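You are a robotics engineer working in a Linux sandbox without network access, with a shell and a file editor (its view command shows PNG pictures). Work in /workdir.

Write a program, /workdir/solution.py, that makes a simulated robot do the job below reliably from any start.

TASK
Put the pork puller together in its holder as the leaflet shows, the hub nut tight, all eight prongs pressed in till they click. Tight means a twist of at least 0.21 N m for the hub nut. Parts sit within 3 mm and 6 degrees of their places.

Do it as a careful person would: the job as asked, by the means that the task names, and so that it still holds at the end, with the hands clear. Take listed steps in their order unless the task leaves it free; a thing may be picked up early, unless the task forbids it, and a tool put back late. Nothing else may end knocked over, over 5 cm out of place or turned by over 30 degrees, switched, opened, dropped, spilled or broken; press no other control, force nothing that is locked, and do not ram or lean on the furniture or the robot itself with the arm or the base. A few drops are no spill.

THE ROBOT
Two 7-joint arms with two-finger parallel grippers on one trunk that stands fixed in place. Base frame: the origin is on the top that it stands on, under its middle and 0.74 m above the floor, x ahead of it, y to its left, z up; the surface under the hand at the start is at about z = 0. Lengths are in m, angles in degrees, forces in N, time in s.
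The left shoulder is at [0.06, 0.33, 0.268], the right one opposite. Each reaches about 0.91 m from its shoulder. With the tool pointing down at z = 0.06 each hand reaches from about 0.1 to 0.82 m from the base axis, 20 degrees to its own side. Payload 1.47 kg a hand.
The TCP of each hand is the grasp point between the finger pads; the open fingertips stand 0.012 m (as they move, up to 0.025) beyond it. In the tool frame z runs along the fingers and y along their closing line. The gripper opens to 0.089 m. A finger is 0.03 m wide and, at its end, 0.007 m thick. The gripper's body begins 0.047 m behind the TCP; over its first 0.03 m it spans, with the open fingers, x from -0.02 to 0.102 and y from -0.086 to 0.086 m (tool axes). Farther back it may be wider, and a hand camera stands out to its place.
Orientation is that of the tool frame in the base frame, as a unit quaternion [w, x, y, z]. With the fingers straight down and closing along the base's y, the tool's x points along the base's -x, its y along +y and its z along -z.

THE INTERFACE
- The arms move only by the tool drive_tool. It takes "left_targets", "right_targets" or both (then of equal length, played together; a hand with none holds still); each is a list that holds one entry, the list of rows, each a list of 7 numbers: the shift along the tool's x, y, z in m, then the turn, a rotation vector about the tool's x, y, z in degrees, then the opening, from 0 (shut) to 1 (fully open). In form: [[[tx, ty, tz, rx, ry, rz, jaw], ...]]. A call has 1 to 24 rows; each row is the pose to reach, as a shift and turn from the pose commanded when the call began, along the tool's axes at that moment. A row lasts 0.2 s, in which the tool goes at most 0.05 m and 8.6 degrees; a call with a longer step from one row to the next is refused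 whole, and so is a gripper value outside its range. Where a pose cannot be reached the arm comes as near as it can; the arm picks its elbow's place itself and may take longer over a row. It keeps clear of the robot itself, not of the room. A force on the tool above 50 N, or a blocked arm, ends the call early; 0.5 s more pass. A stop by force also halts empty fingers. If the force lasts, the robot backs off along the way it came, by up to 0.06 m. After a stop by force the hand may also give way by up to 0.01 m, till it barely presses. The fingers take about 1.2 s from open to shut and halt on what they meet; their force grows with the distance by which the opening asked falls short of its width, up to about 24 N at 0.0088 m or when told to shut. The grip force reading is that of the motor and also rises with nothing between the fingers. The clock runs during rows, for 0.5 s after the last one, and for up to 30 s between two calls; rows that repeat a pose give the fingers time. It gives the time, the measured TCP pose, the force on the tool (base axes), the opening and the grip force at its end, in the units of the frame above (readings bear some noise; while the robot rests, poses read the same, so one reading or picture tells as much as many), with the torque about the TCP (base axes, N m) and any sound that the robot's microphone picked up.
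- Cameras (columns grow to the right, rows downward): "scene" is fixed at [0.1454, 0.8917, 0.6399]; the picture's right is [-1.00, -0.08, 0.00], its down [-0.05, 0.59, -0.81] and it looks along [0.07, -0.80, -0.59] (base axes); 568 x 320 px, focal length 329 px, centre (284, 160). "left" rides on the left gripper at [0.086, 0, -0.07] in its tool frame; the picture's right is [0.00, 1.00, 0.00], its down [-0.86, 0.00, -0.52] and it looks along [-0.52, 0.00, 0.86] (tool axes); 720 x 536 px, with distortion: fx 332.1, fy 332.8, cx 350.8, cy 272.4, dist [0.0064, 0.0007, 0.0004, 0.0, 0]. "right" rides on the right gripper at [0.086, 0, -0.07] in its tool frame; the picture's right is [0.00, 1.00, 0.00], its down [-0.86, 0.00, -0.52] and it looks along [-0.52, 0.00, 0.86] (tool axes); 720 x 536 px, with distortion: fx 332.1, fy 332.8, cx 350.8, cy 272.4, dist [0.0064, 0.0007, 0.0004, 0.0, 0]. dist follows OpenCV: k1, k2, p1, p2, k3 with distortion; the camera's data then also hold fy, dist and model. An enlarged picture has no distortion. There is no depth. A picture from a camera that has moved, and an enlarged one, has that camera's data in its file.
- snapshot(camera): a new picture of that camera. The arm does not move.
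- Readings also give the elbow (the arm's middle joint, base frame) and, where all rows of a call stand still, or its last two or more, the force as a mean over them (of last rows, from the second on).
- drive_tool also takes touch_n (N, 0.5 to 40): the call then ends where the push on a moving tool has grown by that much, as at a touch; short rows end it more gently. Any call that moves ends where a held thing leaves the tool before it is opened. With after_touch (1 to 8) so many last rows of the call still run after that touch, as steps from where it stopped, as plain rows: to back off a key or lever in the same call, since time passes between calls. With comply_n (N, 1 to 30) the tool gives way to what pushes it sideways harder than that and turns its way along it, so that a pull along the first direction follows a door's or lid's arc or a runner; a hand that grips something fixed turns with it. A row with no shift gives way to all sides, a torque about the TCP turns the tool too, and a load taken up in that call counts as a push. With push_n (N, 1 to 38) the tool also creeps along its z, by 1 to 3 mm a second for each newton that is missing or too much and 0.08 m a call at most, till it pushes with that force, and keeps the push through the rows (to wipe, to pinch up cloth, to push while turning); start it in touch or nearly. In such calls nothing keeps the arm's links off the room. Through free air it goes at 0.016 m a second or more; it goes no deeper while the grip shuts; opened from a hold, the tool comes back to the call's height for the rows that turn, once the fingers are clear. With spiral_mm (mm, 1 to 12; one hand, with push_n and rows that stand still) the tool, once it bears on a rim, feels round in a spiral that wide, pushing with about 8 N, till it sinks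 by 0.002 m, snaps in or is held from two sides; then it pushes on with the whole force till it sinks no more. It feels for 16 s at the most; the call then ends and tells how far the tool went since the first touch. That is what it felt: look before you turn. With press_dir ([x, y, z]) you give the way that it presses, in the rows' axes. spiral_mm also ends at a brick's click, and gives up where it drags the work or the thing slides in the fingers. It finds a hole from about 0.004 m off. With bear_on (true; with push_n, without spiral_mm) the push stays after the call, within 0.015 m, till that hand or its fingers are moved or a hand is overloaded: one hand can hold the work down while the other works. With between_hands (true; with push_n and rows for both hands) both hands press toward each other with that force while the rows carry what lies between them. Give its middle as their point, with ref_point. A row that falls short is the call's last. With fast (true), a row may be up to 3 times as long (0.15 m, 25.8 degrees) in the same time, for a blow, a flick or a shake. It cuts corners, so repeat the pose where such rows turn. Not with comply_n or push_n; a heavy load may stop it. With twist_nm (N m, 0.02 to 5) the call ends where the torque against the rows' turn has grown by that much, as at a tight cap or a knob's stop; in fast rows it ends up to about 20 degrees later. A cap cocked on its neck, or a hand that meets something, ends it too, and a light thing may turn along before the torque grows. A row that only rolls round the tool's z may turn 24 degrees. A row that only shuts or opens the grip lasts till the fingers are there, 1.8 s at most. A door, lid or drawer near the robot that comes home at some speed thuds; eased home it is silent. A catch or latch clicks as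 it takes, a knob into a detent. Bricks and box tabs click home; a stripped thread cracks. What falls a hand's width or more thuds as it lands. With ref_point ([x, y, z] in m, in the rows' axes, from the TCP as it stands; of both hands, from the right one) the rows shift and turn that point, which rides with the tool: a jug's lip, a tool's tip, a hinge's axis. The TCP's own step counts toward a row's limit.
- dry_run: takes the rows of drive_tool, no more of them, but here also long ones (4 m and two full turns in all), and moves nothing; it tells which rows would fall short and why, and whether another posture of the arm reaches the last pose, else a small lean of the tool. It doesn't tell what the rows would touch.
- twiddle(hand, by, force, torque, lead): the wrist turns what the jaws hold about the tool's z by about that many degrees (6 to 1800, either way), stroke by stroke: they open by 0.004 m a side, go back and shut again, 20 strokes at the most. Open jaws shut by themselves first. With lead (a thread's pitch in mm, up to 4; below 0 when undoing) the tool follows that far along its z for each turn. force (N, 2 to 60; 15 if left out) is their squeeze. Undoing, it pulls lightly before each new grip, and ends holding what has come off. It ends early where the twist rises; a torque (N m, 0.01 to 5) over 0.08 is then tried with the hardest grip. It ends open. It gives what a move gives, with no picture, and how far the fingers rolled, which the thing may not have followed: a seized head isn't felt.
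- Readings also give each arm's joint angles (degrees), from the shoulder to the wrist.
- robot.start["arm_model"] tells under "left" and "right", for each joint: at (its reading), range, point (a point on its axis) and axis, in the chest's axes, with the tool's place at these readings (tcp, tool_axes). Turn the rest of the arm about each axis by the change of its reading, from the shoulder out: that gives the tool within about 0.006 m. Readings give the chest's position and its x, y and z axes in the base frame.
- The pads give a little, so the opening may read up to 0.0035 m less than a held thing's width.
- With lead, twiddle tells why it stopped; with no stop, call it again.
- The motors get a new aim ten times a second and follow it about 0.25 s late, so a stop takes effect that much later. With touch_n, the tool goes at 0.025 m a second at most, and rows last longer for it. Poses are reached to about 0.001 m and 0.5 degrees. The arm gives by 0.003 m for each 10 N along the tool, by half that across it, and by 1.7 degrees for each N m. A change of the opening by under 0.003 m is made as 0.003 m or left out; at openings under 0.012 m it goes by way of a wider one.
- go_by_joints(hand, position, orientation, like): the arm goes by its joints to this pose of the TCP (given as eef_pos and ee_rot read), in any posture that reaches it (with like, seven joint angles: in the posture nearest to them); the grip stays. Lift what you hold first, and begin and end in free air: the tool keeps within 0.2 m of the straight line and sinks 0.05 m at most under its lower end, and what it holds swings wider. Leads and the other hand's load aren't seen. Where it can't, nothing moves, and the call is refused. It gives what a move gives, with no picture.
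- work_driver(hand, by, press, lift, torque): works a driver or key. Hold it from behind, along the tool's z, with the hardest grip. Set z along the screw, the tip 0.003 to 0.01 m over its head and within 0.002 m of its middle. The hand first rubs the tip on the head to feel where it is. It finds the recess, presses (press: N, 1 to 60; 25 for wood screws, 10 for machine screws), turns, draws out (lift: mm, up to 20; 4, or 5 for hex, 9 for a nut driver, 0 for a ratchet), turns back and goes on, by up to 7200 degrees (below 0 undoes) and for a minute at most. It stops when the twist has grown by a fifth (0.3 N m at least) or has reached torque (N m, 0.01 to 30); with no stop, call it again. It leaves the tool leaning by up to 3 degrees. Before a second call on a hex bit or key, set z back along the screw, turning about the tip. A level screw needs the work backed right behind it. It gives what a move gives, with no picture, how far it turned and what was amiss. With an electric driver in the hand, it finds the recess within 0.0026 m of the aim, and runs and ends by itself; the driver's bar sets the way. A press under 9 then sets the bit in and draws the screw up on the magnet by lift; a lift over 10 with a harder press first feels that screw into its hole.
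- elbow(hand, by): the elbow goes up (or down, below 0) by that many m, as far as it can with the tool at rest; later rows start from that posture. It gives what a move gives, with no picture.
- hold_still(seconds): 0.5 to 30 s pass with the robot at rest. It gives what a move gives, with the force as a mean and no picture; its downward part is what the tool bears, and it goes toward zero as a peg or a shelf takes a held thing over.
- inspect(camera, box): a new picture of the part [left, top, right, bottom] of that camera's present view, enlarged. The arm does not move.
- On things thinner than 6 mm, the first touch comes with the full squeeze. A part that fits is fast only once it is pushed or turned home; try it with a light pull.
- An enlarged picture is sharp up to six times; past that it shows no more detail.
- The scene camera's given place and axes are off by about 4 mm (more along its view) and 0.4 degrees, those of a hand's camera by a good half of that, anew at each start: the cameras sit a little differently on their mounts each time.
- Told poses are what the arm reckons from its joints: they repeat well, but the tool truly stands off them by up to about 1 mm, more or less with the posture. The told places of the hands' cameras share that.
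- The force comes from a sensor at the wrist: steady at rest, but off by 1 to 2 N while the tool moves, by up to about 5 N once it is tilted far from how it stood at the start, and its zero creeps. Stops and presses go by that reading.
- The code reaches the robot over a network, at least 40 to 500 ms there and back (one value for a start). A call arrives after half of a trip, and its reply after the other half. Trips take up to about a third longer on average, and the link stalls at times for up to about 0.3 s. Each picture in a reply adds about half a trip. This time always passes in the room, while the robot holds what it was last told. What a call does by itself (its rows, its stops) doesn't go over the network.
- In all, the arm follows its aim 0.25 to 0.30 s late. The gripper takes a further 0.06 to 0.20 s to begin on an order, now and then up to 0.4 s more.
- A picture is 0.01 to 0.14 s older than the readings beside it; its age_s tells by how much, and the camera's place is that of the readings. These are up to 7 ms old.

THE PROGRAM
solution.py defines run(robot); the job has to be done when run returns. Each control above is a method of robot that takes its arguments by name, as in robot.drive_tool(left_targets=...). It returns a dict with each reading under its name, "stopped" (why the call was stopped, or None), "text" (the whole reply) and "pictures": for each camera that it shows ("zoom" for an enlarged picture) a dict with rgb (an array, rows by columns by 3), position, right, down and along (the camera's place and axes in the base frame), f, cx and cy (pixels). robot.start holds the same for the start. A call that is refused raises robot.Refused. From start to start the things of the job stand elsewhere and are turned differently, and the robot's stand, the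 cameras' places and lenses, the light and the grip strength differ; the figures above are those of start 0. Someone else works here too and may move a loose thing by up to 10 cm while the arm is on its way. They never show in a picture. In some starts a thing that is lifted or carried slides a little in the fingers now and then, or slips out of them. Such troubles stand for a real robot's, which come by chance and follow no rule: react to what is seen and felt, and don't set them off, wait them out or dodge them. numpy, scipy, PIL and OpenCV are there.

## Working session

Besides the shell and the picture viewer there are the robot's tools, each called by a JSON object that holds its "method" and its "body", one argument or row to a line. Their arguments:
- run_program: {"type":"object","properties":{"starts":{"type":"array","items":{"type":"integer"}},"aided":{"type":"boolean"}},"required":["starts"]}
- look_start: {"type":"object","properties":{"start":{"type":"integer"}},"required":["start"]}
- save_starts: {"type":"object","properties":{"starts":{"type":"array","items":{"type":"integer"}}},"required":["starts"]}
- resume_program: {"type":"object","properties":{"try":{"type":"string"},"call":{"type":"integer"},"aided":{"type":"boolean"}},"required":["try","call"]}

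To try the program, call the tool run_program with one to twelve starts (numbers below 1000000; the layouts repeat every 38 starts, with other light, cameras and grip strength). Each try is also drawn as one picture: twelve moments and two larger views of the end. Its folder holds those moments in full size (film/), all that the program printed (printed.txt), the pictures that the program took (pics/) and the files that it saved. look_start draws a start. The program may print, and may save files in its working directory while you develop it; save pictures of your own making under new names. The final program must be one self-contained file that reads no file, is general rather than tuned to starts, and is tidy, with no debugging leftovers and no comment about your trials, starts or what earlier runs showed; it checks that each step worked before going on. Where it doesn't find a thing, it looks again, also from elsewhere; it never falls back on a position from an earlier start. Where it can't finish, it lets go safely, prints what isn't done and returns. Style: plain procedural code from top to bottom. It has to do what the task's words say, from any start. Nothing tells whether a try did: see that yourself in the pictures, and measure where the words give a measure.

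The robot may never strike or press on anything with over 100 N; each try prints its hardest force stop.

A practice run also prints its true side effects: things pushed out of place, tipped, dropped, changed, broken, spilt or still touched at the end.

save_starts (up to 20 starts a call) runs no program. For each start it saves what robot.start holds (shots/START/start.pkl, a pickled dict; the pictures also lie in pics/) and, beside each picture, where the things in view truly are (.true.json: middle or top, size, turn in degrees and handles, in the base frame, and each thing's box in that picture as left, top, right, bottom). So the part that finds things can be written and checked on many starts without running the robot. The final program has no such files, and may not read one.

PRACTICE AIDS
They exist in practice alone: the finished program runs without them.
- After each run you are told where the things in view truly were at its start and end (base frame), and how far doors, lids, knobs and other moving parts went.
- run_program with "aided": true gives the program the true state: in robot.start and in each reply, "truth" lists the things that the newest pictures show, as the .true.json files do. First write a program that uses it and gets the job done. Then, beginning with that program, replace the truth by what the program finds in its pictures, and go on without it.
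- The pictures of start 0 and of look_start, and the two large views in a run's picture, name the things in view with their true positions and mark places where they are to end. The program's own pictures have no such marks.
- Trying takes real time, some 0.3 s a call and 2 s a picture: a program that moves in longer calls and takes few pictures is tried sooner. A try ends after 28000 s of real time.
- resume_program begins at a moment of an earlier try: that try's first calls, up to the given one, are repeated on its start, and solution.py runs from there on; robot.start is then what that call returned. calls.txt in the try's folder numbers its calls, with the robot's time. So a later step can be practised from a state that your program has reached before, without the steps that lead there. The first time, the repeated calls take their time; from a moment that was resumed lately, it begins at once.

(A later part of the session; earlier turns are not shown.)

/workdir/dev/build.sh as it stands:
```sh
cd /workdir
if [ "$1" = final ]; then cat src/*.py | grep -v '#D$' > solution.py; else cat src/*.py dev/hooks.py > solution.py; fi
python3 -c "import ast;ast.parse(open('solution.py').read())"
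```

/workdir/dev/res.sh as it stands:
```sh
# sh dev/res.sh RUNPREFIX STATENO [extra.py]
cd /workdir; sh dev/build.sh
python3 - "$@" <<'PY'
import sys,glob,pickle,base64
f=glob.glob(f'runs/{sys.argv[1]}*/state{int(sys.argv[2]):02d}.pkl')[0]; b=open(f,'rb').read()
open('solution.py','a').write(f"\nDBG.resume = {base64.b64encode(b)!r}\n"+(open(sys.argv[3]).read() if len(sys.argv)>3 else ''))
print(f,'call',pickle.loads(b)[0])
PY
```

```bash
cd /workdir; cat dev/hooks.py; cat dev/lg.sh dev/ctx.sh; cat dev/ed.py
```

```text
# ==== development only
import pickle, time, os
np.set_printoptions(precision=2, suppress=True, linewidth=170)
DBG = SimpleNamespace(n=0, f=open('log.txt', 'w'), truth=[], pics=0, calls=0, dumps=0, resume=None, drop=[], last=None, seed=0, searches=0, span=(0.05, 1), skip=False, t0=time.time(), limit=2600, flip=False)
TNAME = dict(shaft='drive shaft', guard='splash guard', sleeve='spacer sleeve', disc='prong disc', nut='hub nut')
def log(s):
    DBG.f.write(f"[{job.reading['time_s']:.0f}] {s}\n"); DBG.f.flush()
_print = print
def print(s, *a):
    if not s.startswith('Setback'): _print(s, *a)
def show(p): return f"({p[0][0]*1e3:.1f} {p[0][1]*1e3:.1f} {p[0][2]*1e3:.1f} y{yaw_of(p):.1f} t{tilt_of(p):.1f})"
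def log_reply(r):
    for l in r['text'].split('\n'):
        if l.startswith(('heard', 'stopped')) and 'as much as was asked' not in l: log('   ! ' + l[:200])
def log_drive(hand, aim, error, twist, n, options):
    r = job.reading
    log(f"      . {hand[0]} n{n} {show(measured(hand))} err {error*1e3} {twist} F{np.array(r[hand+'_ft_force'])} o{opening_of(hand)*1e3:.1f} J{np.array(r[hand+'_joint angles']).astype(int)} {'STOP' if r['stopped'] else ''}")
def log_slide(old, new, frame, merit):
    d = (to_base(new, to_local(old, frame[0])) - frame[0]) @ frame[1]
    log(f"   slide {d*1e3} {turn_of(new[1] @ old[1].T) @ frame[1]} q{merit:.2f}")
def plan_text(name, plan):
    t = chain(inverse(job.poses[name]), plan.tool); j = arm_posture(plan.hand, stacked([plan.tool, plan.at_seat]))[0]
    return f"cost {plan.cost:.1f} {plan.hand} w{plan.width/MM:.0f} o{plan.opening/MM:.0f} lean {np.degrees(np.arccos(np.clip(-t[1][2,2],-1,1)))*-np.sign(t[1][2,0]):.0f} at {(t[0]+t[1][:,2]*0.025)[2]/MM:.0f} tilt {180-tilt_of(plan.tool):.0f}"
def log_plan(name, seat, plan, count, n): log(f'plan {name} {"seat" if seat else "aside"} {plan_text(name, plan)} no {count} of {n}')
def log_truth(tag, hand, name):
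    mine = chain(measured(hand), job.grip) if job.held else job.poses[name]
    c = to_base(mine, UP * height_of(name) / 2)
    T = [t for t in DBG.truth if t['name'] == TNAME.get(name, name[:-2])]
    if T:
        t = min(T, key=lambda t: length(c - t['centre']))
        log(f"   truth {tag} {name}: mine-true {(c - t['centre'])*1e3} yaw {yaw_of(mine):.1f}/{t['yaw']} tilt {tilt_of(mine):.1f}/{t['tilt']}")
_make_view, _fit, _run = make_view, fit, run
def make_view(hand, picture):
    v = _make_view(hand, picture); DBG.pics += 1; v.index = DBG.pics
    cv2.imwrite(f'view{v.index:03d}.png', v.rgb[..., ::-1])
    pickle.dump({k: getattr(v, k) for k in ('pose', 'focal', 'bulge', 'centre', 'screens')}, open(f'view{v.index:03d}.pkl', 'wb'))
    return v
def fit(views, shape, pose, spread, search=None, frame=None, others=()):
    p, q = _fit(views, shape, pose, spread, search, frame, others)
    if not hasattr(views[0], 'masks'):
        name = next((k for k, s in SHAPES.items() if s is shape), 'rack+'); DBG.n += 1
        log(f"   fit#{DBG.n} v{views[0].index} {name} {show(p)} moved {(p[0]-pose[0])*1e3} q{q:.2f}")
        pickle.dump(dict(view=views[0].index, name=name, args=(shape, pose, spread, search, frame, others), result=(p, q)), open(f'fit{DBG.n:03d}.pkl', 'wb'))
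    return p, q
class Spy:
    def __init__(s, r): s.r = r; s.start = r.start; s.Refused = r.Refused
    def __getattr__(s, k):
        def call(**kw):
            DBG.calls += 1
            out = getattr(s.r, k)(**kw)
            if k in ('inspect', 'snapshot') and out.get('truth'):
                t = out['truth']; DBG.truth = t['things'] if isinstance(t, dict) else t
            return out
        return call
def dump(tag):
    DBG.dumps += 1
    state = {k: v for k, v in vars(job).items() if k not in ('robot', 'reading')}
    state['reading'] = {k: v for k, v in job.reading.items() if k not in ('pictures', 'truth')}
    pickle.dump((DBG.calls, state), open(f'state{DBG.dumps:02d}.pkl', 'wb'))
    log(f'=== {tag} state{DBG.dumps:02d} call {DBG.calls}')
_fit_part, _begin = fit_part, begin
class Enough(Exception): pass
def fit_part(name):
    if DBG.last and STEPS.index(name) > STEPS.index(DBG.last): raise Enough
    if time.time() - DBG.t0 > DBG.limit: log('TIME LIMIT'); raise Enough
    dump(name); _fit_part(name)
def log_search(name, views, place):
    DBG.searches += 1
    pickle.dump(dict(name=name, views=[v.index for v in views], place=place, poses=job.poses, last=job.lost[name][0], seat=seat_of(name), truth=DBG.truth), open(f'search{DBG.searches:02d}.pkl', 'wb'))
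    log(f'search{DBG.searches:02d} {name} round {place/MM} views {[v.index for v in views]} truth ' + str([(np.array(t['centre'])/MM, t['tilt'], t['yaw']) for t in DBG.truth if t['name'] == TNAME.get(name, name[:-2])
        and all(length(ends_of(o, p).mean(0) - t['centre']) > 0.009 for o, p in job.poses.items() if o in PRONGS)]))
_travel = travel
def travel(hand, goal):
    if job.held in DBG.drop:
        DBG.drop.remove(job.held)
        rng = np.random.default_rng(DBG.seed + STEPS.index(job.held) * 10007 + int(abs(job.robot.start['left_eef_pos'][0]) * 1e4))
        path = in_rows(job.aim[hand], clear_route(hand, goal))
        k = int(rng.uniform(*DBG.span) * len(path))
        if k > 18: drive(hand, path[:k - 18]); path, k = path[k - 18:], 18
        rows = rows_for(hand, in_rows(job.aim[hand], path)[:k + 3])
        for row in rows[hand + '_targets'][0][k:]: row[6] = (job.width + 0.012) / FULL_OPENING
        note_reply(job.robot.drive_tool(**rows)); job.aim[hand] = measured(hand)
        log(f'DROP {job.held} at row {k} of {len(path)} {show(measured(hand))}')
        drive_rows = rows_for(hand, [job.aim[hand]]); note_reply(job.robot.drive_tool(**drive_rows))
        check_hold(hand)
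    _travel(hand, goal)
def begin(robot):
    if DBG.resume is None: return _begin(robot)
    import base64
    DBG.calls, state = pickle.loads(base64.b64decode(DBG.resume))
    job.goal, job.lost, job.trips = None, {}, 0
    vars(job).update(state); job.robot = robot
    job.mishaps = [m for m in job.mishaps if len(m) == 2]
_get_ready = get_ready
def get_ready():
    if DBG.resume is None: _get_ready()
_make_room = make_room
def make_room(name):
    if DBG.resume is None: _make_room(name)
_persist, _note_loss = persist, note_loss
def note_loss(name, pose, place):
    _note_loss(name, pose, place)
    if DBG.skip: del job.lost[name][1][16:]
def persist(tries, action, *arguments):
    if not (DBG.skip and action is fit_part and arguments[0] in PRONGS): return _persist(tries, action, *arguments)
    ok = _persist(8, action, *arguments)
    log(f'OUTCOME {arguments[0]} {"ok" if ok else "GAVE UP"}')
    if not ok and job.held: _persist(2, lay_aside, job.hand)
    return True
def run(robot):
    t = time.time()
    try: _run(Spy(robot))
    except Enough: leave()
    except Exception as e:
        import traceback; log('CRASH ' + traceback.format_exc()); print('CRASH', repr(e))
    finally: log(f'end real {time.time()-t:.0f}s cpu {time.process_time():.0f}s')
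# sh dev/lg.sh RUNPREFIX [all]
for d in /workdir/runs/$1*; do echo "## $d"; if [ "$2" = all ]; then cat $d/log.txt; else grep -v "^\[[0-9]*\]       \. " $d/log.txt | grep -v "\] travel"; fi | sed 's/np.float64//g' | cut -c1-190; done
#!/bin/sh
# usage: ctx.sh RUN_START T0 T1 [all]
f=runs/$1/log.txt
awk -v a=$2 -v b=$3 -v all=$4 '{t=substr($1,2,length($1)-2)+0; if (t>=a && t<=b && (all=="all" || ($2!="." && $2!~/^fit#/))) print}' $f | cut -c1-230
def sub(path, old, new, count=1):
    s=open(path).read(); assert old in s, (path, old[:60]); open(path,'w').write(s.replace(old,new,count))
def between(path, a, b, new):
    s=open(path).read(); i=s.index(a); j=s.index(b,i) if b else len(s); open(path,'w').write(s[:i]+new+s[j:])
A,B,C,D,E,F=['/workdir/src/'+n+'.py' for n in ('a_head','b_shapes','c_fit','d_find','e_move','f_task')]; H='/workdir/dev/hooks.py'
```

```bash
cd /workdir; cp -r src /tmp/src_040; echo "DBG.last='nut'" > /tmp/extra.py; sh dev/res.sh 039_start200 10 /tmp/extra.py; python3 dev/lint.py | tail
```

```text
runs/039_start200/state10.pkl call 333
undefined set()
unused []
```

{"method": "resume_program", "body": {
  "try": "039_start200",
  "call": 333,
  "aided": true
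}}

```text
start 200: the program ran to its end; ended at 1014 s after 153 calls; force stops 0; side effects: pl disc was dropped, not set down; pl nut was dropped, not set down; pl guard was dropped, not set down; picture: runs/040_start200/film.png
truly, at the start (base frame, m): drive shaft middle [0.242, -0.203, 0.092], turned -94.0 degrees; splash guard middle [0.214, 0.153, 0.011], turned -94.0 degrees; spacer sleeve middle [0.345, 0.165, 0.018], turned -41.0 degrees; prong disc middle [0.221, 0.373, 0.012], turned -110.0 degrees; hub nut middle [0.543, 0.35, 0.009], turned 146.0 degrees; long prong middle [0.267, -0.27, 0.054], turned -94.0 degrees; long prong middle [0.264, -0.318, 0.054], turned -94.0 degrees; long prong middle [0.26, -0.366, 0.054], turned -94.0 degrees; long prong middle [0.256, -0.414, 0.054], turned -94.0 degrees; short prong middle [0.207, -0.265, 0.043], turned -94.0 degrees; short prong middle [0.204, -0.313, 0.043], turned -94.0 degrees; short prong middle [0.2, -0.361, 0.043], turned -94.0 degrees; short prong middle [0.196, -0.409, 0.043], turned -94.0 degrees; leaflet middle [0.537, -0.174, 0.133], turned -105.0 degrees
truly, at the end (base frame, m): drive shaft middle [0.27, -0.05, 0.094], turned -2.0 degrees; splash guard middle [0.27, -0.05, 0.085], turned -170.0 degrees; spacer sleeve middle [0.271, -0.05, 0.114], turned 119.0 degrees; prong disc middle [0.27, -0.051, 0.144], turned 178.0 degrees; hub nut middle [0.27, -0.05, 0.165], turned 134.0 degrees; long prong middle [0.267, -0.27, 0.054], turned -94.0 degrees; long prong middle [0.263, -0.318, 0.054], turned -94.0 degrees; long prong middle [0.26, -0.366, 0.054], turned -94.0 degrees; long prong middle [0.256, -0.414, 0.054], turned -94.0 degrees; short prong middle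 [0.207, -0.266, 0.043], turned -94.0 degrees; short prong middle [0.204, -0.313, 0.043], turned -94.0 degrees; short prong middle [0.2, -0.361, 0.043], turned -94.0 degrees; short prong middle [0.196, -0.409, 0.043], turned -94.0 degrees
```

```bash
cd /workdir; sh dev/ctx.sh 040_start200 0 9999 | grep -v "travel\|   lead\|   stray" | cut -c1-170 | tail -50
```

```text
[606] === nut state01 call 333
[620] search01 nut round [468.57 117.41   0.  ] views [1, 2, 3] truth [(array([456.,  -4.,   9.]), 180, -162.0)]
[633] search02 nut round [455.98  -6.42   0.  ] views [4, 5, 6] truth [(array([456.,  -4.,   9.]), 180, -162.0)]
[633]    truth found nut: mine-true [ 0.07 -2.42  0.  ] yaw -120.0/-162.0 tilt 0.0/180
[644] plan nut seat cost 21.4 right w28 o48 lean -12 at 7 tilt 12 no 1 of 204
[653] SETBACK the nut stands upside down
[657] === nut state02 call 358
[657] no plan of 0
[657] plan nut aside cost 32.7 right w28 o48 lean -135 at 7 tilt 45 no 0 of 42
[671]    truth gripped nut: mine-true [-1.24 -0.72  0.08] yaw -120.4/-162.0 tilt 179.6/180
[676]    slide [-0.34  0.1   0.02] [-0.1 -0.1  0. ] q0.81
[676] aside nut to (371.1 -561.1 13.9 y96.8 t90.0) axis [ 0.99  0.12 -0.  ] lift 0.0
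[693] no plan of 0
[693] plan nut aside cost 4.5 right w28 o48 lean -45 at 11 tilt 45 no 0 of 783
[706]    truth gripped nut: mine-true [-0.2  -0.09 -0.53] yaw 96.8/96.0 tilt 90.2/90
[710]    slide [-0.33  0.55 -0.35] [ 0.02 -0.09  0.  ] q0.81
[710] aside nut to (380.0 -560.0 0.4 y105.0 t0.0) axis [0. 0. 1.] lift 0.4
[717]    ! stopped in row 1 (right hand): the held thing left the tool; the commanded pose is now the measured one
[717] SETBACK the nut slipped out of the fingers
[721] === nut state03 call 395
[732] search03 nut round [ 380. -560.    0.] views [14, 15, 16] truth [(array([ 389., -554.,    9.]), 0, 136.0)]
[746] search04 nut round [ 388.7  -554.72    0.  ] views [17, 18, 19] truth [(array([ 389., -554.,    9.]), 0, 136.0)]
[746]    truth found nut: mine-true [-0.13 -0.8   0.  ] yaw -0.0/136.0 tilt 0.0/0
[746] plan nut seat cost 9.6 right w28 o48 lean 0 at 4 tilt 0 no 0 of 636
[768] SETBACK the nut is not where it was
[771] === nut state04 call 422
[782] search05 nut round [ 388.71 -554.78   -0.  ] views [22, 23, 24] truth [(array([ 318., -582.,    9.]), 0, 137.0)]
[795] search06 nut round [ 317.4  -582.24    0.  ] views [25, 26, 27] truth [(array([ 318., -582.,    9.]), 0, 137.0)]
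[795]    truth found nut: mine-true [-0.55 -0.03  0.  ] yaw -0.0/137.0 tilt 0.0/0
[795] plan nut seat cost 13.1 right w28 o48 lean 0 at 4 tilt 0 no 0 of 634
[813]    truth gripped nut: mine-true [-0.15  0.4  -0.  ] yaw -0.0/137.0 tilt 0.0/0
[817]    slide [0.36 0.57 0.24] [ 0.1  -0.07  0.  ] q0.78
[826]    slide [ 0.46 -0.1   0.15] [ 0.05 -0.12  0.  ] q0.80
[826]    truth above nut: mine-true [-0.1  -1.22 -0.51] yaw 15.2/152.0 tilt 0.4/0
[830]    depth 8.9 of 9.5
[830]    depth 8.9 of 9.5
[830]    depth 8.9 of 9.5
[832]    truth placed nut: mine-true [ 0.33 -1.43 -0.5 ] yaw 0.2/152.0 tilt 0.0/0
[835]    truth placed nut: mine-true [ 0.33 -1.43 -0.5 ] yaw 0.2/152.0 tilt 0.0/0
[903]    twiddle : 1100.0 strokes: 7(270.0 -51.0 189.1 y-147.4 t178.9)
[911]    truth placed nut: mine-true [-0.3  -1.16  3.36] yaw 0.0/137.0 tilt 0.0/0
[990]    ! stopped: the twist at the wrist rose to the torque asked for
[990]    twiddle : 1073.0 strokes: 8 stopped: the twist at the wrist rose to the torque asked for(269.3 -52.1 184.2 y-120.7 t179.7)
[996]    truth placed nut: mine-true [ 0.13 -1.16  3.81] yaw 0.0/136.0 tilt 0.0/0
[1002]    ! stopped in row 5 (right hand): the torque grew by the amount asked; the commanded pose is now the measured one
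[1013] end real 404s cpu 39s
```

```bash
cd /workdir; echo "DBG.last='guard'" > /tmp/extra.py; sh dev/ctx.sh 039_start197 0 9999 | grep -v "travel\|   lead\|   stray" | cut -c1-150 | sed -n 1,200p | grep "===\|SETBACK\|DROP\|plan\|found" | head -30; sh dev/res.sh 039_start197 4 /tmp/extra.py
```

```text
[116] === shaft state01 call 61
[131] plan shaft seat cost 1.2 right w12 o36 lean -0 at 96 tilt 0 no 0 of 356
[172] === guard state02 call 89
[183] plan guard seat cost 13.2 left w32 o56 lean 20 at 15 tilt 20 no 0 of 21
[207] SETBACK the guard is not where it was
[211] === guard state03 call 105
[255]    truth found guard: mine-true [-1.13  1.03  0.  ] yaw -0.0/-25.0 tilt 0.0/0
[255] plan guard seat cost 29.3 left w32 o56 lean 40 at 20 tilt 40 no 23 of 38
[299] SETBACK the left hand has no clear way
[304] === guard state04 call 156
[304] SETBACK the left hand has no clear way
[310] === guard state05 call 159
[310] SETBACK the left hand has no clear way
[316] === guard state06 call 162
[316] SETBACK the left hand has no clear way
[325] === guard state07 call 165
[325] SETBACK the left hand has no clear way
[332] === guard state08 call 168
[332] SETBACK the left hand has no clear way
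[339] === guard state09 call 172
[339] SETBACK the left hand has no clear way
[347] === guard state10 call 176
[347] SETBACK the left hand has no clear way
[354] === guard state11 call 180
[354] SETBACK the left hand has no clear way
[361] === guard state12 call 184
[361] SETBACK the left hand has no clear way
[368] === guard state13 call 188
[368] SETBACK the left hand has no clear way
[375] === guard state14 call 192
runs/039_start197/state04.pkl call 156
```

{"method": "resume_program", "body": {
  "try": "039_start197",
  "call": 156,
  "aided": true
}}

```text
start 197: the program ran to its end; ended at 395 s after 28 calls; force stops 0; side effects: none; picture: runs/041_start197/film.png
truly, at the start (base frame, m): drive shaft middle [0.296, -0.12, 0.092], turned -80.0 degrees; splash guard middle [0.058, 0.163, 0.011], turned -25.0 degrees; spacer sleeve middle [0.318, 0.263, 0.018], turned -55.0 degrees; prong disc middle [0.28, 0.433, 0.012], turned 13.0 degrees; hub nut middle [0.343, 0.143, 0.009], turned 80.0 degrees; long prong middle [0.337, -0.178, 0.054], turned -80.0 degrees; long prong middle [0.346, -0.225, 0.054], turned -80.0 degrees; long prong middle [0.354, -0.273, 0.054], turned -80.0 degrees; long prong middle [0.363, -0.32, 0.054], turned -80.0 degrees; short prong middle [0.278, -0.189, 0.043], turned -80.0 degrees; short prong middle [0.287, -0.236, 0.043], turned -80.0 degrees; short prong middle [0.295, -0.283, 0.043], turned -80.0 degrees; short prong middle [0.304, -0.33, 0.043], turned -80.0 degrees; leaflet middle [0.575, 0.04, 0.133], turned -91.0 degrees; drying rack middle [0.314, -0.22, 0.022], turned -80.0 degrees
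truly, at the end (base frame, m): drive shaft middle [0.22, 0.0, 0.094], turned 0.0 degrees; splash guard middle [0.22, 0.0, 0.085], turned -38.0 degrees; spacer sleeve middle [0.318, 0.263, 0.018], turned -55.0 degrees; prong disc middle [0.28, 0.433, 0.012], turned 13.0 degrees; hub nut middle [0.343, 0.143, 0.009], turned 80.0 degrees; long prong middle [0.337, -0.178, 0.054], turned -80.0 degrees; long prong middle [0.346, -0.225, 0.054], turned -80.0 degrees; long prong middle [0.354, -0.273, 0.054], turned -80.0 degrees; long prong middle [0.363, -0.32, 0.054], turned -80.0 degrees; short prong middle [0.278, -0.189, 0.043], turned -80.0 degrees; short prong middle [0.287, -0.236, 0.043], turned -80.0 degrees; short prong middle [0.295, -0.283, 0.043], turned -80.0 degrees; short prong middle [0.304, -0.33, 0.043], turned -80.0 degrees
```

```bash
cd /workdir; echo "DBG.last='disc'" > /tmp/extra.py; sh dev/res.sh 039_start207 8 /tmp/extra.py
```

```text
runs/039_start207/state08.pkl call 269
```

{"method": "resume_program", "body": {
  "try": "039_start207",
  "call": 269,
  "aided": true
}}

```text
start 207: the program ran to its end; ended at 683 s after 37 calls; force stops 0; side effects: none; picture: runs/042_start207/film.png
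truly, at the start (base frame, m): drive shaft middle [0.153, 0.012, 0.092], turned -68.0 degrees; splash guard middle [0.223, 0.304, 0.011], turned -72.0 degrees; spacer sleeve middle [0.324, 0.028, 0.018], turned -45.0 degrees; prong disc middle [0.237, 0.514, 0.012], turned 142.0 degrees; hub nut middle [0.452, 0.325, 0.009], turned -8.0 degrees; long prong middle [0.205, -0.037, 0.054], turned -68.0 degrees; long prong middle [0.223, -0.081, 0.054], turned -68.0 degrees; long prong middle [0.241, -0.126, 0.054], turned -68.0 degrees; long prong middle [0.259, -0.17, 0.054], turned -68.0 degrees; short prong middle [0.149, -0.059, 0.043], turned -68.0 degrees; short prong middle [0.167, -0.104, 0.043], turned -68.0 degrees; short prong middle [0.185, -0.148, 0.043], turned -68.0 degrees; short prong middle [0.203, -0.193, 0.043], turned -68.0 degrees; leaflet middle [0.565, 0.044, 0.133], turned -71.0 degrees; drying rack middle [0.191, -0.083, 0.022], turned -68.0 degrees
truly, at the end (base frame, m): drive shaft middle [0.27, 0.15, 0.094], turned -90.0 degrees; splash guard middle [0.27, 0.151, 0.085], turned -101.0 degrees; prong disc middle [0.27, 0.15, 0.144], turned 90.0 degrees; hub nut middle [0.452, 0.325, 0.009], turned -8.0 degrees; short prong middle [0.149, -0.059, 0.043], turned -68.0 degrees; short prong middle [0.167, -0.104, 0.043], turned -68.0 degrees; short prong middle [0.185, -0.148, 0.043], turned -68.0 degrees; short prong middle [0.203, -0.193, 0.043], turned -68.0 degrees
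```

```bash
cd /workdir; sh dev/build.sh; echo "DBG.limit=3300" >> solution.py; tail -3 solution.py
```

```text
        import traceback; log('CRASH ' + traceback.format_exc()); print('CRASH', repr(e))
    finally: log(f'end real {time.time()-t:.0f}s cpu {time.process_time():.0f}s')
DBG.limit=3300
```

{"method": "run_program", "body": {
  "starts": [257,233,249,228,245,235,238,240,264,232,256,229]
}}

```text
start 257: the program ran to its end; ended at 933 s after 473 calls; force stops 0; side effects: none; picture: runs/043_start257/film.png
truly, at the start (base frame, m): drive shaft middle [0.405, -0.044, 0.092], turned -103.0 degrees; splash guard middle [0.465, 0.459, 0.011], turned 18.0 degrees; spacer sleeve middle [0.155, 0.271, 0.018], turned 90.0 degrees; prong disc middle [0.148, 0.575, 0.012], turned 165.0 degrees; hub nut middle [0.438, 0.249, 0.009], turned -86.0 degrees; long prong middle [0.42, -0.114, 0.054], turned -103.0 degrees; long prong middle [0.409, -0.16, 0.054], turned -103.0 degrees; long prong middle [0.398, -0.207, 0.054], turned -103.0 degrees; long prong middle [0.388, -0.254, 0.054], turned -103.0 degrees; short prong middle [0.361, -0.1, 0.043], turned -103.0 degrees; short prong middle [0.351, -0.147, 0.043], turned -103.0 degrees; short prong middle [0.34, -0.194, 0.043], turned -103.0 degrees; short prong middle [0.329, -0.241, 0.043], turned -103.0 degrees; drying rack middle [0.382, -0.144, 0.022], turned -103.0 degrees; leaflet middle [0.616, 0.086, 0.133], turned -95.0 degrees
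truly, at the end (base frame, m): drive shaft middle [0.27, 0.15, 0.094], turned -90.0 degrees; splash guard middle [0.27, 0.15, 0.085], turned 20.0 degrees; spacer sleeve middle [0.27, 0.15, 0.114], turned 92.0 degrees; prong disc middle [0.27, 0.15, 0.144], turned 0.0 degrees; hub nut middle [0.27, 0.15, 0.165], turned -101.0 degrees; long prong middle [0.326, 0.15, 0.177], turned -45.0 degrees; long prong middle [0.27, 0.206, 0.177], turned -45.0 degrees; long prong middle [0.214, 0.15, 0.177], turned -135.0 degrees; long prong middle [0.27, 0.094, 0.177], turned 16.0 degrees; short prong middle [0.298, 0.178, 0.166], turned 11.0 degrees; short prong middle [0.243, 0.178, 0.166], turned -134.0 degrees; short prong middle [0.243, 0.123, 0.166], turned -45.0 degrees; short prong middle [0.298, 0.123, 0.166], turned 45.0 degrees
The pork puller is together: nut tight, eight prongs clicked in.

start 233: the program ran to its end; ended at 736 s after 419 calls; force stops 0; side effects: none; picture: runs/043_start233/film.png
truly, at the start (base frame, m): drive shaft middle [0.208, -0.393, 0.092], turned -96.0 degrees; splash guard middle [0.166, -0.044, 0.011], turned -77.0 degrees; spacer sleeve middle [0.378, -0.294, 0.018], turned 170.0 degrees; prong disc middle [0.594, 0.043, 0.012], turned 98.0 degrees; hub nut middle [0.334, -0.006, 0.009], turned 40.0 degrees; long prong middle [0.231, -0.461, 0.054], turned -96.0 degrees; long prong middle [0.225, -0.509, 0.054], turned -96.0 degrees; long prong middle [0.22, -0.557, 0.054], turned -96.0 degrees; long prong middle [0.215, -0.604, 0.054], turned -96.0 degrees; short prong middle [0.171, -0.454, 0.043], turned -96.0 degrees; short prong middle [0.166, -0.502, 0.043], turned -96.0 degrees; short prong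 middle [0.16, -0.55, 0.043], turned -96.0 degrees; short prong middle [0.155, -0.597, 0.043], turned -96.0 degrees; leaflet middle [0.512, -0.347, 0.133], turned -90.0 degrees; drying rack middle [0.197, -0.495, 0.022], turned -96.0 degrees
truly, at the end (base frame, m): drive shaft middle [0.27, -0.25, 0.094], turned 1.0 degrees; splash guard middle [0.27, -0.25, 0.085], turned 0.0 degrees; spacer sleeve middle [0.27, -0.25, 0.114], turned 173.0 degrees; prong disc middle [0.27, -0.25, 0.144], turned 90.0 degrees; hub nut middle [0.27, -0.25, 0.165], turned 23.0 degrees; long prong middle [0.326, -0.25, 0.177], turned 45.0 degrees; long prong middle [0.27, -0.194, 0.177], turned -45.0 degrees; long prong middle [0.214, -0.25, 0.177], turned -15.0 degrees; long prong middle [0.27, -0.306, 0.177], turned 75.0 degrees; short prong middle [0.297, -0.222, 0.166], turned -32.0 degrees; short prong middle [0.242, -0.222, 0.166], turned 45.0 degrees; short prong middle [0.242, -0.278, 0.166], turned -45.0 degrees; short prong middle [0.298, -0.277, 0.166], turned -135.0 degrees; peg board middle [0.325, 0.775, 0.015], turned -90.0 degrees; drying rack middle [0.196, -0.495, 0.022], turned -96.0 degrees; leaflet middle [0.512, -0.347, 0.133], turned -90.0 degrees
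The pork puller is together: nut tight, eight prongs clicked in.

start 249: the program ran to its end; ended at 898 s after 422 calls; force stops 0; side effects: none; picture: runs/043_start249/film.png
truly, at the start (base frame, m): drive shaft middle [0.208, 0.09, 0.092], turned -109.0 degrees; splash guard middle [0.305, 0.453, 0.011], turned 7.0 degrees; spacer sleeve middle [0.099, 0.427, 0.018], turned -145.0 degrees; prong disc middle [0.291, 0.684, 0.012], turned -93.0 degrees; hub nut middle [0.432, 0.615, 0.009], turned 82.0 degrees; long prong middle [0.216, 0.019, 0.054], turned -109.0 degrees; long prong middle [0.201, -0.027, 0.054], turned -109.0 degrees; long prong middle [0.185, -0.072, 0.054], turned -109.0 degrees; long prong middle [0.17, -0.118, 0.054], turned -109.0 degrees; short prong middle [0.159, 0.038, 0.043], turned -109.0 degrees; short prong middle [0.144, -0.008, 0.043], turned -109.0 degrees; short prong middle [0.128, -0.053, 0.043], turned -109.0 degrees; leaflet middle [0.597, 0.227, 0.133], turned -80.0 degrees; drying rack middle [0.175, -0.007, 0.022], turned -109.0 degrees
truly, at the end (base frame, m): drive shaft middle [0.27, 0.25, 0.094], turned 0.0 degrees; splash guard middle [0.27, 0.25, 0.085], turned 53.0 degrees; spacer sleeve middle [0.27, 0.25, 0.114], turned -143.0 degrees; prong disc middle [0.27, 0.25, 0.144], turned 180.0 degrees; hub nut middle [0.27, 0.25, 0.165], turned 67.0 degrees; long prong middle [0.326, 0.25, 0.177], turned 45.0 degrees; long prong middle [0.27, 0.306, 0.177], turned -54.0 degrees; long prong middle [0.214, 0.251, 0.177], turned -15.0 degrees; long prong middle [0.27, 0.194, 0.177], turned -120.0 degrees; short prong middle [0.298, 0.278, 0.166], turned 12.0 degrees; short prong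 middle [0.243, 0.278, 0.166], turned -135.0 degrees; short prong middle [0.243, 0.223, 0.166], turned -46.0 degrees; short prong middle [0.298, 0.223, 0.166], turned -157.0 degrees
The pork puller is together: nut tight, eight prongs clicked in.

start 228: the program ran to its end; ended at 1022 s after 448 calls; force stops 0; side effects: none; picture: runs/043_start228/film.png
truly, at the start (base frame, m): drive shaft middle [0.304, -0.128, 0.092], turned -105.0 degrees; splash guard middle [0.316, 0.209, 0.011], turned 164.0 degrees; spacer sleeve middle [0.346, 0.391, 0.018], turned 82.0 degrees; prong disc middle [0.205, 0.409, 0.012], turned -109.0 degrees; hub nut middle [0.444, 0.169, 0.009], turned -92.0 degrees; long prong middle [0.316, -0.199, 0.054], turned -105.0 degrees; long prong middle [0.304, -0.245, 0.054], turned -105.0 degrees; long prong middle [0.292, -0.291, 0.054], turned -105.0 degrees; long prong middle [0.28, -0.338, 0.054], turned -105.0 degrees; short prong middle [0.258, -0.183, 0.043], turned -105.0 degrees; short prong middle [0.246, -0.23, 0.043], turned -105.0 degrees; drying rack middle [0.278, -0.227, 0.022], turned -105.0 degrees; leaflet middle [0.614, 0.026, 0.133], turned -99.0 degrees
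truly, at the end (base frame, m): drive shaft middle [0.27, 0.05, 0.094], turned 0.0 degrees; splash guard middle [0.27, 0.05, 0.085], turned 162.0 degrees; spacer sleeve middle [0.27, 0.05, 0.114], turned 83.0 degrees; prong disc middle [0.27, 0.05, 0.144], turned -180.0 degrees; hub nut middle [0.27, 0.05, 0.165], turned -111.0 degrees; long prong middle [0.326, 0.05, 0.177], turned 165.0 degrees; long prong middle [0.27, 0.106, 0.177], turned -135.0 degrees; long prong middle [0.214, 0.05, 0.177], turned -135.0 degrees; long prong middle [0.27, -0.006, 0.177], turned 0.0 degrees; short prong middle [0.297, 0.078, 0.166], turned -167.0 degrees; short prong middle [0.242, 0.078, 0.166], turned 45.0 degrees; short prong middle [0.242, 0.023, 0.166], turned -46.0 degrees; short prong middle [0.297, 0.023, 0.166], turned -149.0 degrees
The pork puller is together: nut tight, eight prongs clicked in.

start 245: the program ran to its end; ended at 811 s after 442 calls; force stops 0; side effects: none; picture: runs/043_start245/film.png
truly, at the start (base frame, m): drive shaft middle [0.153, 0.012, 0.092], turned -68.0 degrees; splash guard middle [0.223, 0.304, 0.011], turned -72.0 degrees; spacer sleeve middle [0.324, 0.028, 0.018], turned -45.0 degrees; prong disc middle [0.237, 0.514, 0.012], turned 142.0 degrees; hub nut middle [0.452, 0.325, 0.009], turned -8.0 degrees; long prong middle [0.205, -0.037, 0.054], turned -68.0 degrees; long prong middle [0.223, -0.081, 0.054], turned -68.0 degrees; long prong middle [0.241, -0.126, 0.054], turned -68.0 degrees; long prong middle [0.259, -0.171, 0.054], turned -68.0 degrees; short prong middle [0.149, -0.059, 0.043], turned -68.0 degrees; short prong middle [0.167, -0.104, 0.043], turned -68.0 degrees; short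 prong middle [0.185, -0.148, 0.043], turned -68.0 degrees; short prong middle [0.203, -0.193, 0.043], turned -68.0 degrees; leaflet middle [0.565, 0.044, 0.133], turned -71.0 degrees; drying rack middle [0.191, -0.083, 0.022], turned -68.0 degrees
truly, at the end (base frame, m): drive shaft middle [0.27, 0.15, 0.094], turned -90.0 degrees; splash guard middle [0.27, 0.15, 0.085], turned -70.0 degrees; spacer sleeve middle [0.27, 0.149, 0.114], turned -45.0 degrees; prong disc middle [0.269, 0.15, 0.144], turned 0.0 degrees; hub nut middle [0.27, 0.15, 0.165], turned -161.0 degrees; long prong middle [0.325, 0.149, 0.177], turned -45.0 degrees; long prong middle [0.27, 0.206, 0.177], turned -46.0 degrees; long prong middle [0.213, 0.15, 0.177], turned -135.0 degrees; long prong middle [0.269, 0.094, 0.177], turned 15.0 degrees; short prong middle [0.297, 0.177, 0.166], turned 11.0 degrees; short prong middle [0.242, 0.177, 0.166], turned -135.0 degrees; short prong middle [0.242, 0.122, 0.166], turned 134.0 degrees; short prong middle [0.297, 0.122, 0.166], turned -150.0 degrees
The pork puller is together: nut tight, eight prongs clicked in.

start 235: the program ran to its end; ended at 830 s after 430 calls; force stops 0; side effects: none; picture: runs/043_start235/film.png
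truly, at the start (base frame, m): drive shaft middle [0.296, -0.12, 0.092], turned -80.0 degrees; splash guard middle [0.058, 0.163, 0.011], turned -25.0 degrees; spacer sleeve middle [0.318, 0.263, 0.018], turned -55.0 degrees; prong disc middle [0.28, 0.432, 0.012], turned 13.0 degrees; hub nut middle [0.343, 0.142, 0.009], turned 80.0 degrees; long prong middle [0.337, -0.178, 0.054], turned -80.0 degrees; long prong middle [0.345, -0.225, 0.054], turned -80.0 degrees; long prong middle [0.354, -0.273, 0.054], turned -80.0 degrees; long prong middle [0.363, -0.32, 0.054], turned -80.0 degrees; short prong middle [0.278, -0.189, 0.043], turned -80.0 degrees; short prong middle [0.286, -0.236, 0.043], turned -80.0 degrees; short prong middle [0.295, -0.283, 0.043], turned -80.0 degrees; short prong middle [0.304, -0.331, 0.043], turned -80.0 degrees; leaflet middle [0.575, 0.04, 0.133], turned -91.0 degrees; drying rack middle [0.314, -0.22, 0.022], turned -80.0 degrees
truly, at the end (base frame, m): drive shaft middle [0.22, 0.0, 0.094], turned 1.0 degrees; splash guard middle [0.22, 0.0, 0.085], turned -25.0 degrees; spacer sleeve middle [0.22, 0.0, 0.114], turned -115.0 degrees; prong disc middle [0.22, 0.0, 0.144], turned -89.0 degrees; hub nut middle [0.22, 0.0, 0.165], turned 63.0 degrees; long prong middle [0.276, 0.001, 0.177], turned -120.0 degrees; long prong middle [0.219, 0.056, 0.177], turned -29.0 degrees; long prong middle [0.164, -0.001, 0.177], turned -120.0 degrees; long prong middle [0.22, -0.056, 0.177], turned 44.0 degrees; short prong middle [0.247, 0.028, 0.166], turned -2.0 degrees; short prong middle [0.192, 0.027, 0.166], turned 47.0 degrees; short prong middle [0.192, -0.028, 0.166], turned -44.0 degrees; short prong middle [0.248, -0.027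, 0.166], turned 46.0 degrees
The pork puller is together: nut tight, eight prongs clicked in.

start 238: the program ran to its end; ended at 1207 s after 607 calls; force stops 0; side effects: none; picture: runs/043_start238/film.png
truly, at the start (base frame, m): drive shaft middle [0.242, -0.203, 0.092], turned -94.0 degrees; splash guard middle [0.214, 0.153, 0.011], turned -94.0 degrees; spacer sleeve middle [0.345, 0.165, 0.018], turned -41.0 degrees; prong disc middle [0.221, 0.373, 0.012], turned -110.0 degrees; hub nut middle [0.543, 0.35, 0.009], turned 146.0 degrees; long prong middle [0.267, -0.27, 0.054], turned -94.0 degrees; long prong middle [0.264, -0.318, 0.054], turned -94.0 degrees; long prong middle [0.26, -0.366, 0.054], turned -94.0 degrees; long prong middle [0.256, -0.414, 0.054], turned -94.0 degrees; short prong middle [0.207, -0.265, 0.043], turned -94.0 degrees; short prong middle [0.204, -0.313, 0.043], turned -94.0 degrees; short prong middle [0.2, -0.361, 0.043], turned -94.0 degrees; short prong middle [0.196, -0.409, 0.043], turned -94.0 degrees; leaflet middle [0.537, -0.174, 0.133], turned -105.0 degrees; drying rack middle [0.234, -0.305, 0.022], turned -94.0 degrees
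truly, at the end (base frame, m): drive shaft middle [0.27, -0.05, 0.094], turned 0.0 degrees; splash guard middle [0.27, -0.05, 0.085], turned -91.0 degrees; spacer sleeve middle [0.27, -0.05, 0.114], turned -41.0 degrees; prong disc middle [0.27, -0.05, 0.144], turned -179.0 degrees; hub nut middle [0.27, -0.05, 0.165], turned 26.0 degrees; long prong middle [0.326, -0.049, 0.177], turned 151.0 degrees; long prong middle [0.269, 0.006, 0.177], turned -103.0 degrees; long prong middle [0.214, -0.052, 0.177], turned -89.0 degrees; long prong middle [0.271, -0.106, 0.177], turned 77.0 degrees; short prong middle [0.297, -0.022, 0.166], turned -150.0 degrees; short prong middle [0.242, -0.023, 0.166], turned 111.0 degrees; short prong middle [0.243, -0.078, 0.166], turned -14.0 degrees; short prong middle [0.298, -0.077, 0.166], turned -29.0 degrees
The pork puller is together: nut tight, eight prongs clicked in.

start 240: the program ran to its end; ended at 1157 s after 558 calls; force stops 0; side effects: none; picture: runs/043_start240/film.png
truly, at the start (base frame, m): drive shaft middle [0.287, -0.329, 0.092], turned -115.0 degrees; splash guard middle [0.258, 0.039, 0.011], turned -102.0 degrees; prong disc middle [0.227, 0.271, 0.012], turned -87.0 degrees; hub nut middle [0.387, 0.109, 0.009], turned -52.0 degrees; long prong middle [0.286, -0.4, 0.054], turned -115.0 degrees; long prong middle [0.265, -0.443, 0.054], turned -115.0 degrees; long prong middle [0.245, -0.487, 0.054], turned -115.0 degrees; long prong middle [0.224, -0.53, 0.054], turned -115.0 degrees; short prong middle [0.232, -0.374, 0.043], turned -115.0 degrees; short prong middle [0.211, -0.418, 0.043], turned -115.0 degrees; short prong middle [0.191, -0.461, 0.043], turned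 -115.0 degrees; short prong middle [0.17, -0.504, 0.043], turned -115.0 degrees; leaflet middle [0.57, -0.032, 0.133], turned -105.0 degrees
truly, at the end (base frame, m): drive shaft middle [0.27, -0.15, 0.094], turned 0.0 degrees; splash guard middle [0.271, -0.15, 0.085], turned -101.0 degrees; spacer sleeve middle [0.27, -0.15, 0.114], turned 177.0 degrees; prong disc middle [0.27, -0.15, 0.144], turned -90.0 degrees; hub nut middle [0.27, -0.15, 0.165], turned -69.0 degrees; long prong middle [0.326, -0.15, 0.177], turned -135.0 degrees; long prong middle [0.27, -0.094, 0.177], turned 45.0 degrees; long prong middle [0.214, -0.15, 0.177], turned 33.0 degrees; long prong middle [0.27, -0.206, 0.177], turned 121.0 degrees; short prong middle [0.298, -0.122, 0.166], turned -47.0 degrees; short prong middle [0.242, -0.122, 0.166], turned 45.0 degrees; short prong middle [0.242, -0.177, 0.166], turned -45.0 degrees; short prong middle [0.298, -0.177, 0.166], turned -150.0 degrees; drying rack middle [0.241, -0.421, 0.022], turned -116.0 degrees; peg board middle [0.325, 0.875, 0.015], turned -90.0 degrees
The pork puller is together: nut tight, eight prongs clicked in.

start 264: the program ran to its end; ended at 883 s after 481 calls; force stops 0; side effects: none; picture: runs/043_start264/film.png
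truly, at the start (base frame, m): drive shaft middle [0.171, -0.427, 0.092], turned -78.0 degrees; splash guard middle [0.16, -0.065, 0.011], turned 174.0 degrees; spacer sleeve middle [0.354, -0.063, 0.018], turned 138.0 degrees; prong disc middle [0.357, 0.177, 0.012], turned -118.0 degrees; hub nut middle [0.442, -0.044, 0.009], turned 96.0 degrees; long prong middle [0.214, -0.484, 0.054], turned -78.0 degrees; long prong middle [0.224, -0.531, 0.054], turned -78.0 degrees; long prong middle [0.234, -0.578, 0.054], turned -78.0 degrees; long prong middle [0.245, -0.625, 0.054], turned -78.0 degrees; short prong middle [0.155, -0.497, 0.043], turned -78.0 degrees; short prong middle [0.166, -0.544, 0.043], turned -78.0 degrees; short prong middle [0.176, -0.591, 0.043], turned -78.0 degrees; short prong middle [0.186, -0.638, 0.043], turned -78.0 degrees; leaflet middle [0.585, -0.254, 0.133], turned -89.0 degrees; drying rack middle [0.193, -0.527, 0.022], turned -78.0 degrees
truly, at the end (base frame, m): splash guard middle [0.269, -0.25, 0.085], turned -112.0 degrees; spacer sleeve middle [0.27, -0.25, 0.114], turned 137.0 degrees; prong disc middle [0.27, -0.25, 0.144], turned 180.0 degrees; hub nut middle [0.27, -0.25, 0.165], turned 78.0 degrees; long prong middle [0.326, -0.251, 0.177], turned 45.0 degrees; long prong middle [0.271, -0.194, 0.177], turned -45.0 degrees; long prong middle [0.214, -0.25, 0.177], turned 57.0 degrees; long prong middle [0.27, -0.306, 0.177], turned -75.0 degrees; short prong middle [0.298, -0.223, 0.166], turned 13.0 degrees; short prong middle [0.243, -0.222, 0.166], turned -136.0 degrees; short prong middle [0.243, -0.278, 0.166], turned -45.0 degrees; short prong middle [0.298, -0.278, 0.166], turned -136.0 degrees; peg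 board middle [0.325, 0.775, 0.015], turned -90.0 degrees; drying rack middle [0.192, -0.527, 0.022], turned -78.0 degrees; gear motor middle [0.445, 0.91, 0.063], turned -90.0 degrees
The pork puller is together: nut tight, eight prongs clicked in.

start 232: the program ran to its end; ended at 928 s after 515 calls; force stops 0; side effects: none; picture: runs/043_start232/film.png
truly, at the start (base frame, m): drive shaft middle [0.2, -0.414, 0.092], turned -100.0 degrees; splash guard middle [0.181, -0.07, 0.011], turned 22.0 degrees; spacer sleeve middle [0.252, 0.149, 0.018], turned -76.0 degrees; prong disc middle [0.393, 0.156, 0.012], turned -33.0 degrees; hub nut middle [0.426, -0.162, 0.009], turned -122.0 degrees; long prong middle [0.219, -0.483, 0.054], turned -100.0 degrees; long prong middle [0.21, -0.53, 0.054], turned -100.0 degrees; long prong middle [0.202, -0.577, 0.054], turned -100.0 degrees; long prong middle [0.194, -0.625, 0.054], turned -100.0 degrees; short prong middle [0.159, -0.473, 0.043], turned -100.0 degrees; short prong middle [0.151, -0.52, 0.043], turned -100.0 degrees; short prong middle [0.143, -0.567, 0.043], turned -100.0 degrees; short prong middle [0.135, -0.614, 0.043], turned -100.0 degrees; leaflet middle [0.606, -0.236, 0.133], turned -97.0 degrees; drying rack middle [0.183, -0.515, 0.022], turned -100.0 degrees
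truly, at the end (base frame, m): drive shaft middle [0.27, -0.25, 0.094], turned 0.0 degrees; splash guard middle [0.27, -0.25, 0.085], turned 98.0 degrees; spacer sleeve middle [0.271, -0.25, 0.114], turned -76.0 degrees; prong disc middle [0.27, -0.25, 0.144], turned -90.0 degrees; hub nut middle [0.27, -0.25, 0.165], turned -137.0 degrees; long prong middle [0.326, -0.25, 0.177], turned -45.0 degrees; long prong middle [0.27, -0.194, 0.177], turned -34.0 degrees; long prong middle [0.214, -0.25, 0.177], turned -14.0 degrees; long prong middle [0.27, -0.306, 0.177], turned -45.0 degrees; short prong middle [0.298, -0.222, 0.166], turned -30.0 degrees; short prong middle [0.242, -0.223, 0.166], turned 44.0 degrees; short prong middle [0.243, -0.278, 0.166], turned -45.0 degrees; short prong middle [0.298, -0.278, 0.166], turned -120.0 degrees; peg board middle [0.325, 0.775, 0.015], turned -90.0 degrees; drying rack middle [0.183, -0.514, 0.022], turned -100.0 degrees; gear motor middle [0.445, 0.91, 0.063], turned -90.0 degrees
The pork puller is together: nut tight, eight prongs clicked in.

start 256: the program ran to its end; ended at 1207 s after 625 calls; force stops 0; side effects: none; picture: runs/043_start256/film.png
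truly, at the start (base frame, m): drive shaft middle [0.353, -0.35, 0.092], turned -92.0 degrees; splash guard middle [0.226, -0.005, 0.011], turned 119.0 degrees; spacer sleeve middle [0.411, 0.068, 0.018], turned 130.0 degrees; prong disc middle [0.265, 0.228, 0.012], turned 109.0 degrees; hub nut middle [0.333, -0.266, 0.009], turned 177.0 degrees; long prong middle [0.38, -0.416, 0.054], turned -92.0 degrees; long prong middle [0.378, -0.464, 0.054], turned -92.0 degrees; long prong middle [0.376, -0.512, 0.054], turned -92.0 degrees; long prong middle [0.374, -0.56, 0.054], turned -92.0 degrees; short prong middle [0.32, -0.413, 0.043], turned -92.0 degrees; short prong middle [0.318, -0.461, 0.043], turned -92.0 degrees; short prong middle [0.316, -0.509, 0.043], turned -92.0 degrees; short prong middle [0.314, -0.557, 0.043], turned -92.0 degrees; leaflet middle [0.535, -0.205, 0.133], turned -86.0 degrees; drying rack middle [0.349, -0.452, 0.022], turned -92.0 degrees
truly, at the end (base frame, m): drive shaft middle [0.22, -0.2, 0.094], turned -1.0 degrees; splash guard middle [0.22, -0.2, 0.085], turned 111.0 degrees; spacer sleeve middle [0.22, -0.2, 0.114], turned 115.0 degrees; prong disc middle [0.22, -0.2, 0.144], turned 180.0 degrees; hub nut middle [0.22, -0.2, 0.165], turned 175.0 degrees; long prong middle [0.276, -0.201, 0.177], turned 30.0 degrees; long prong middle [0.22, -0.144, 0.177], turned 31.0 degrees; long prong middle [0.164, -0.2, 0.177], turned 45.0 degrees; long prong middle [0.22, -0.256, 0.177], turned -9.0 degrees; short prong middle [0.248, -0.173, 0.166], turned 13.0 degrees; short prong middle [0.193, -0.173, 0.166], turned -135.0 degrees; short prong middle [0.192, -0.228, 0.166], turned -45.0 degrees; short prong middle [0.248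, -0.228, 0.166], turned -136.0 degrees; drying rack middle [0.348, -0.452, 0.022], turned -92.0 degrees; peg board middle [0.275, 0.825, 0.015], turned -90.0 degrees
The pork puller is together: nut tight, eight prongs clicked in.

start 229: the program ran to its end; ended at 834 s after 447 calls; force stops 0; side effects: none; picture: runs/043_start229/film.png
truly, at the start (base frame, m): drive shaft middle [0.14, -0.003, 0.092], turned -78.0 degrees; splash guard middle [0.294, 0.345, 0.011], turned 153.0 degrees; spacer sleeve middle [0.417, 0.599, 0.018], turned 15.0 degrees; prong disc middle [0.214, 0.612, 0.012], turned -180.0 degrees; hub nut middle [0.441, 0.419, 0.009], turned 54.0 degrees; long prong middle [0.183, -0.061, 0.054], turned -78.0 degrees; long prong middle [0.192, -0.108, 0.054], turned -78.0 degrees; long prong middle [0.202, -0.155, 0.054], turned -78.0 degrees; long prong middle [0.211, -0.202, 0.054], turned -78.0 degrees; short prong middle [0.124, -0.073, 0.043], turned -78.0 degrees; short prong middle [0.133, -0.12, 0.043], turned -78.0 degrees; short prong middle [0.143, -0.167, 0.043], turned -78.0 degrees; short prong middle [0.153, -0.214, 0.043], turned -78.0 degrees; leaflet middle [0.592, 0.164, 0.133], turned -89.0 degrees
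truly, at the end (base frame, m): drive shaft middle [0.27, 0.15, 0.094], turned -91.0 degrees; splash guard middle [0.27, 0.151, 0.085], turned 155.0 degrees; spacer sleeve middle [0.27, 0.15, 0.114], turned 15.0 degrees; prong disc middle [0.27, 0.15, 0.144], turned 89.0 degrees; hub nut middle [0.27, 0.15, 0.165], turned 40.0 degrees; long prong middle [0.326, 0.149, 0.177], turned -45.0 degrees; long prong middle [0.27, 0.206, 0.177], turned -46.0 degrees; long prong middle [0.214, 0.15, 0.177], turned 0.0 degrees; long prong middle [0.269, 0.094, 0.177], turned -59.0 degrees; short prong middle [0.298, 0.177, 0.166], turned -3.0 degrees; short prong middle [0.242, 0.178, 0.166], turned -136.0 degrees; short prong middle [0.242, 0.122, 0.166], turned -105.0 degrees; short prong middle [0.297, 0.122, 0.166], turned -151.0 degrees
The pork puller is together: nut tight, eight prongs clicked in.
```

```bash
cd /workdir; for d in runs/043_*; do echo "## $d"; grep "SETBACK\|nudge\|aside\|CRASH\|\] end\|thud" $d/log.txt | uniq -f1 -c | cut -c1-150; done
```

```text
## runs/043_start228
      1 [1021] end real 992s cpu 53s
## runs/043_start229
      1 [834] end real 889s cpu 50s
## runs/043_start232
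      1 [664]    ! heard: thud
      1 [664] SETBACK the long prong 1 slipped out of the fingers
      1 [695] plan long prong 1 aside cost 6.9 right w12 o32 lean -45 at 26 tilt 45 no 0 of 264
      1 [720] aside long prong 1 to (380.0 -560.0 0.0 y75.0 t0.0) axis [0. 0. 1.] lift 0.0
      1 [928] end real 1068s cpu 70s
## runs/043_start233
      1 [736] end real 831s cpu 50s
## runs/043_start235
      1 [830] end real 932s cpu 53s
## runs/043_start238
      1 [283]    ! heard: thud
      1 [283] SETBACK the nut slipped out of the fingers
      1 [612]    ! heard: thud
      1 [612] SETBACK the short prong 2 slipped out of the fingers
      1 [640] nudge short prong 2 cost -16.3 right from (402.3 -261.6 30.7 y-120.0 t149.0) by [-25.11 -91.62   0.  ]
      1 [672] SETBACK the short prong 2 is not where it was
      1 [725] nudge short prong 2 cost -16.3 left from (391.6 -270.9 26.9 y-120.0 t158.0) by [-23.56 -92.03   0.  ]
      1 [750] SETBACK the short prong 2 is not where it was
      6 [755] SETBACK the left hand has no clear way
      1 [850] plan short prong 2 aside cost 11.5 right w12 o32 lean -45 at 19 tilt 45 no 0 of 288
      1 [875] aside short prong 2 to (460.0 -480.0 0.0 y-135.0 t0.0) axis [0. 0. 1.] lift 0.0
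      1 [1207] end real 1250s cpu 142s
## runs/043_start240
      1 [174] SETBACK the guard is not where it was
      2 [971] SETBACK the long prong 4 slipped out of the fingers
      1 [1066] plan long prong 4 aside cost 7.6 right w12 o32 lean -45 at 26 tilt 45 no 0 of 668
      1 [1098] aside long prong 4 to (380.0 -560.0 0.0 y75.0 t0.0) axis [0. 0. 1.] lift 0.0
      1 [1157] end real 1168s cpu 114s
## runs/043_start245
      1 [811] end real 916s cpu 53s
## runs/043_start249
      1 [898] end real 960s cpu 50s
## runs/043_start256
      1 [245] SETBACK the disc is not where it was
      1 [861]    ! heard: thud
      1 [861] SETBACK the long prong 2 slipped out of the fingers
      1 [1013]    ! heard: thud
      1 [1013] SETBACK the long prong 4 slipped out of the fingers
      1 [1042] plan long prong 4 aside cost 25.9 right w12 o32 lean 106 at 50 tilt 16 no 0 of 316
      1 [1068] aside long prong 4 to (218.5 -593.9 6.7 y-81.0 t90.0) axis [-0.99 -0.16 -0.  ] lift 1.0
      1 [1083] plan long prong 4 aside cost 22.7 right w12 o32 lean 106 at 43 tilt 16 no 26 of 572
      1 [1108] aside long prong 4 to (218.5 -593.7 5.6 y-80.7 t90.0) axis [-0.99 -0.16  0.  ] lift 0.0
      1 [1117] plan long prong 4 aside cost 7.3 right w12 o32 lean -45 at 26 tilt 45 no 0 of 572
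      1 [1140] aside long prong 4 to (180.0 -600.0 0.0 y165.0 t0.0) axis [0. 0. 1.] lift 0.0
      1 [1206] end real 1334s cpu 163s
## runs/043_start257
      1 [107] plan sleeve aside cost 12.2 left w24 o44 lean 30 at 22 tilt 30 no 0 of 17
      1 [133] aside sleeve to (300.0 400.0 0.0 y0.0 t0.0) axis [0. 0. 1.] lift 0.0
      1 [933] end real 963s cpu 53s
## runs/043_start264
      1 [225] SETBACK the disc slipped out of the fingers
      1 [883] end real 1027s cpu 154s
```

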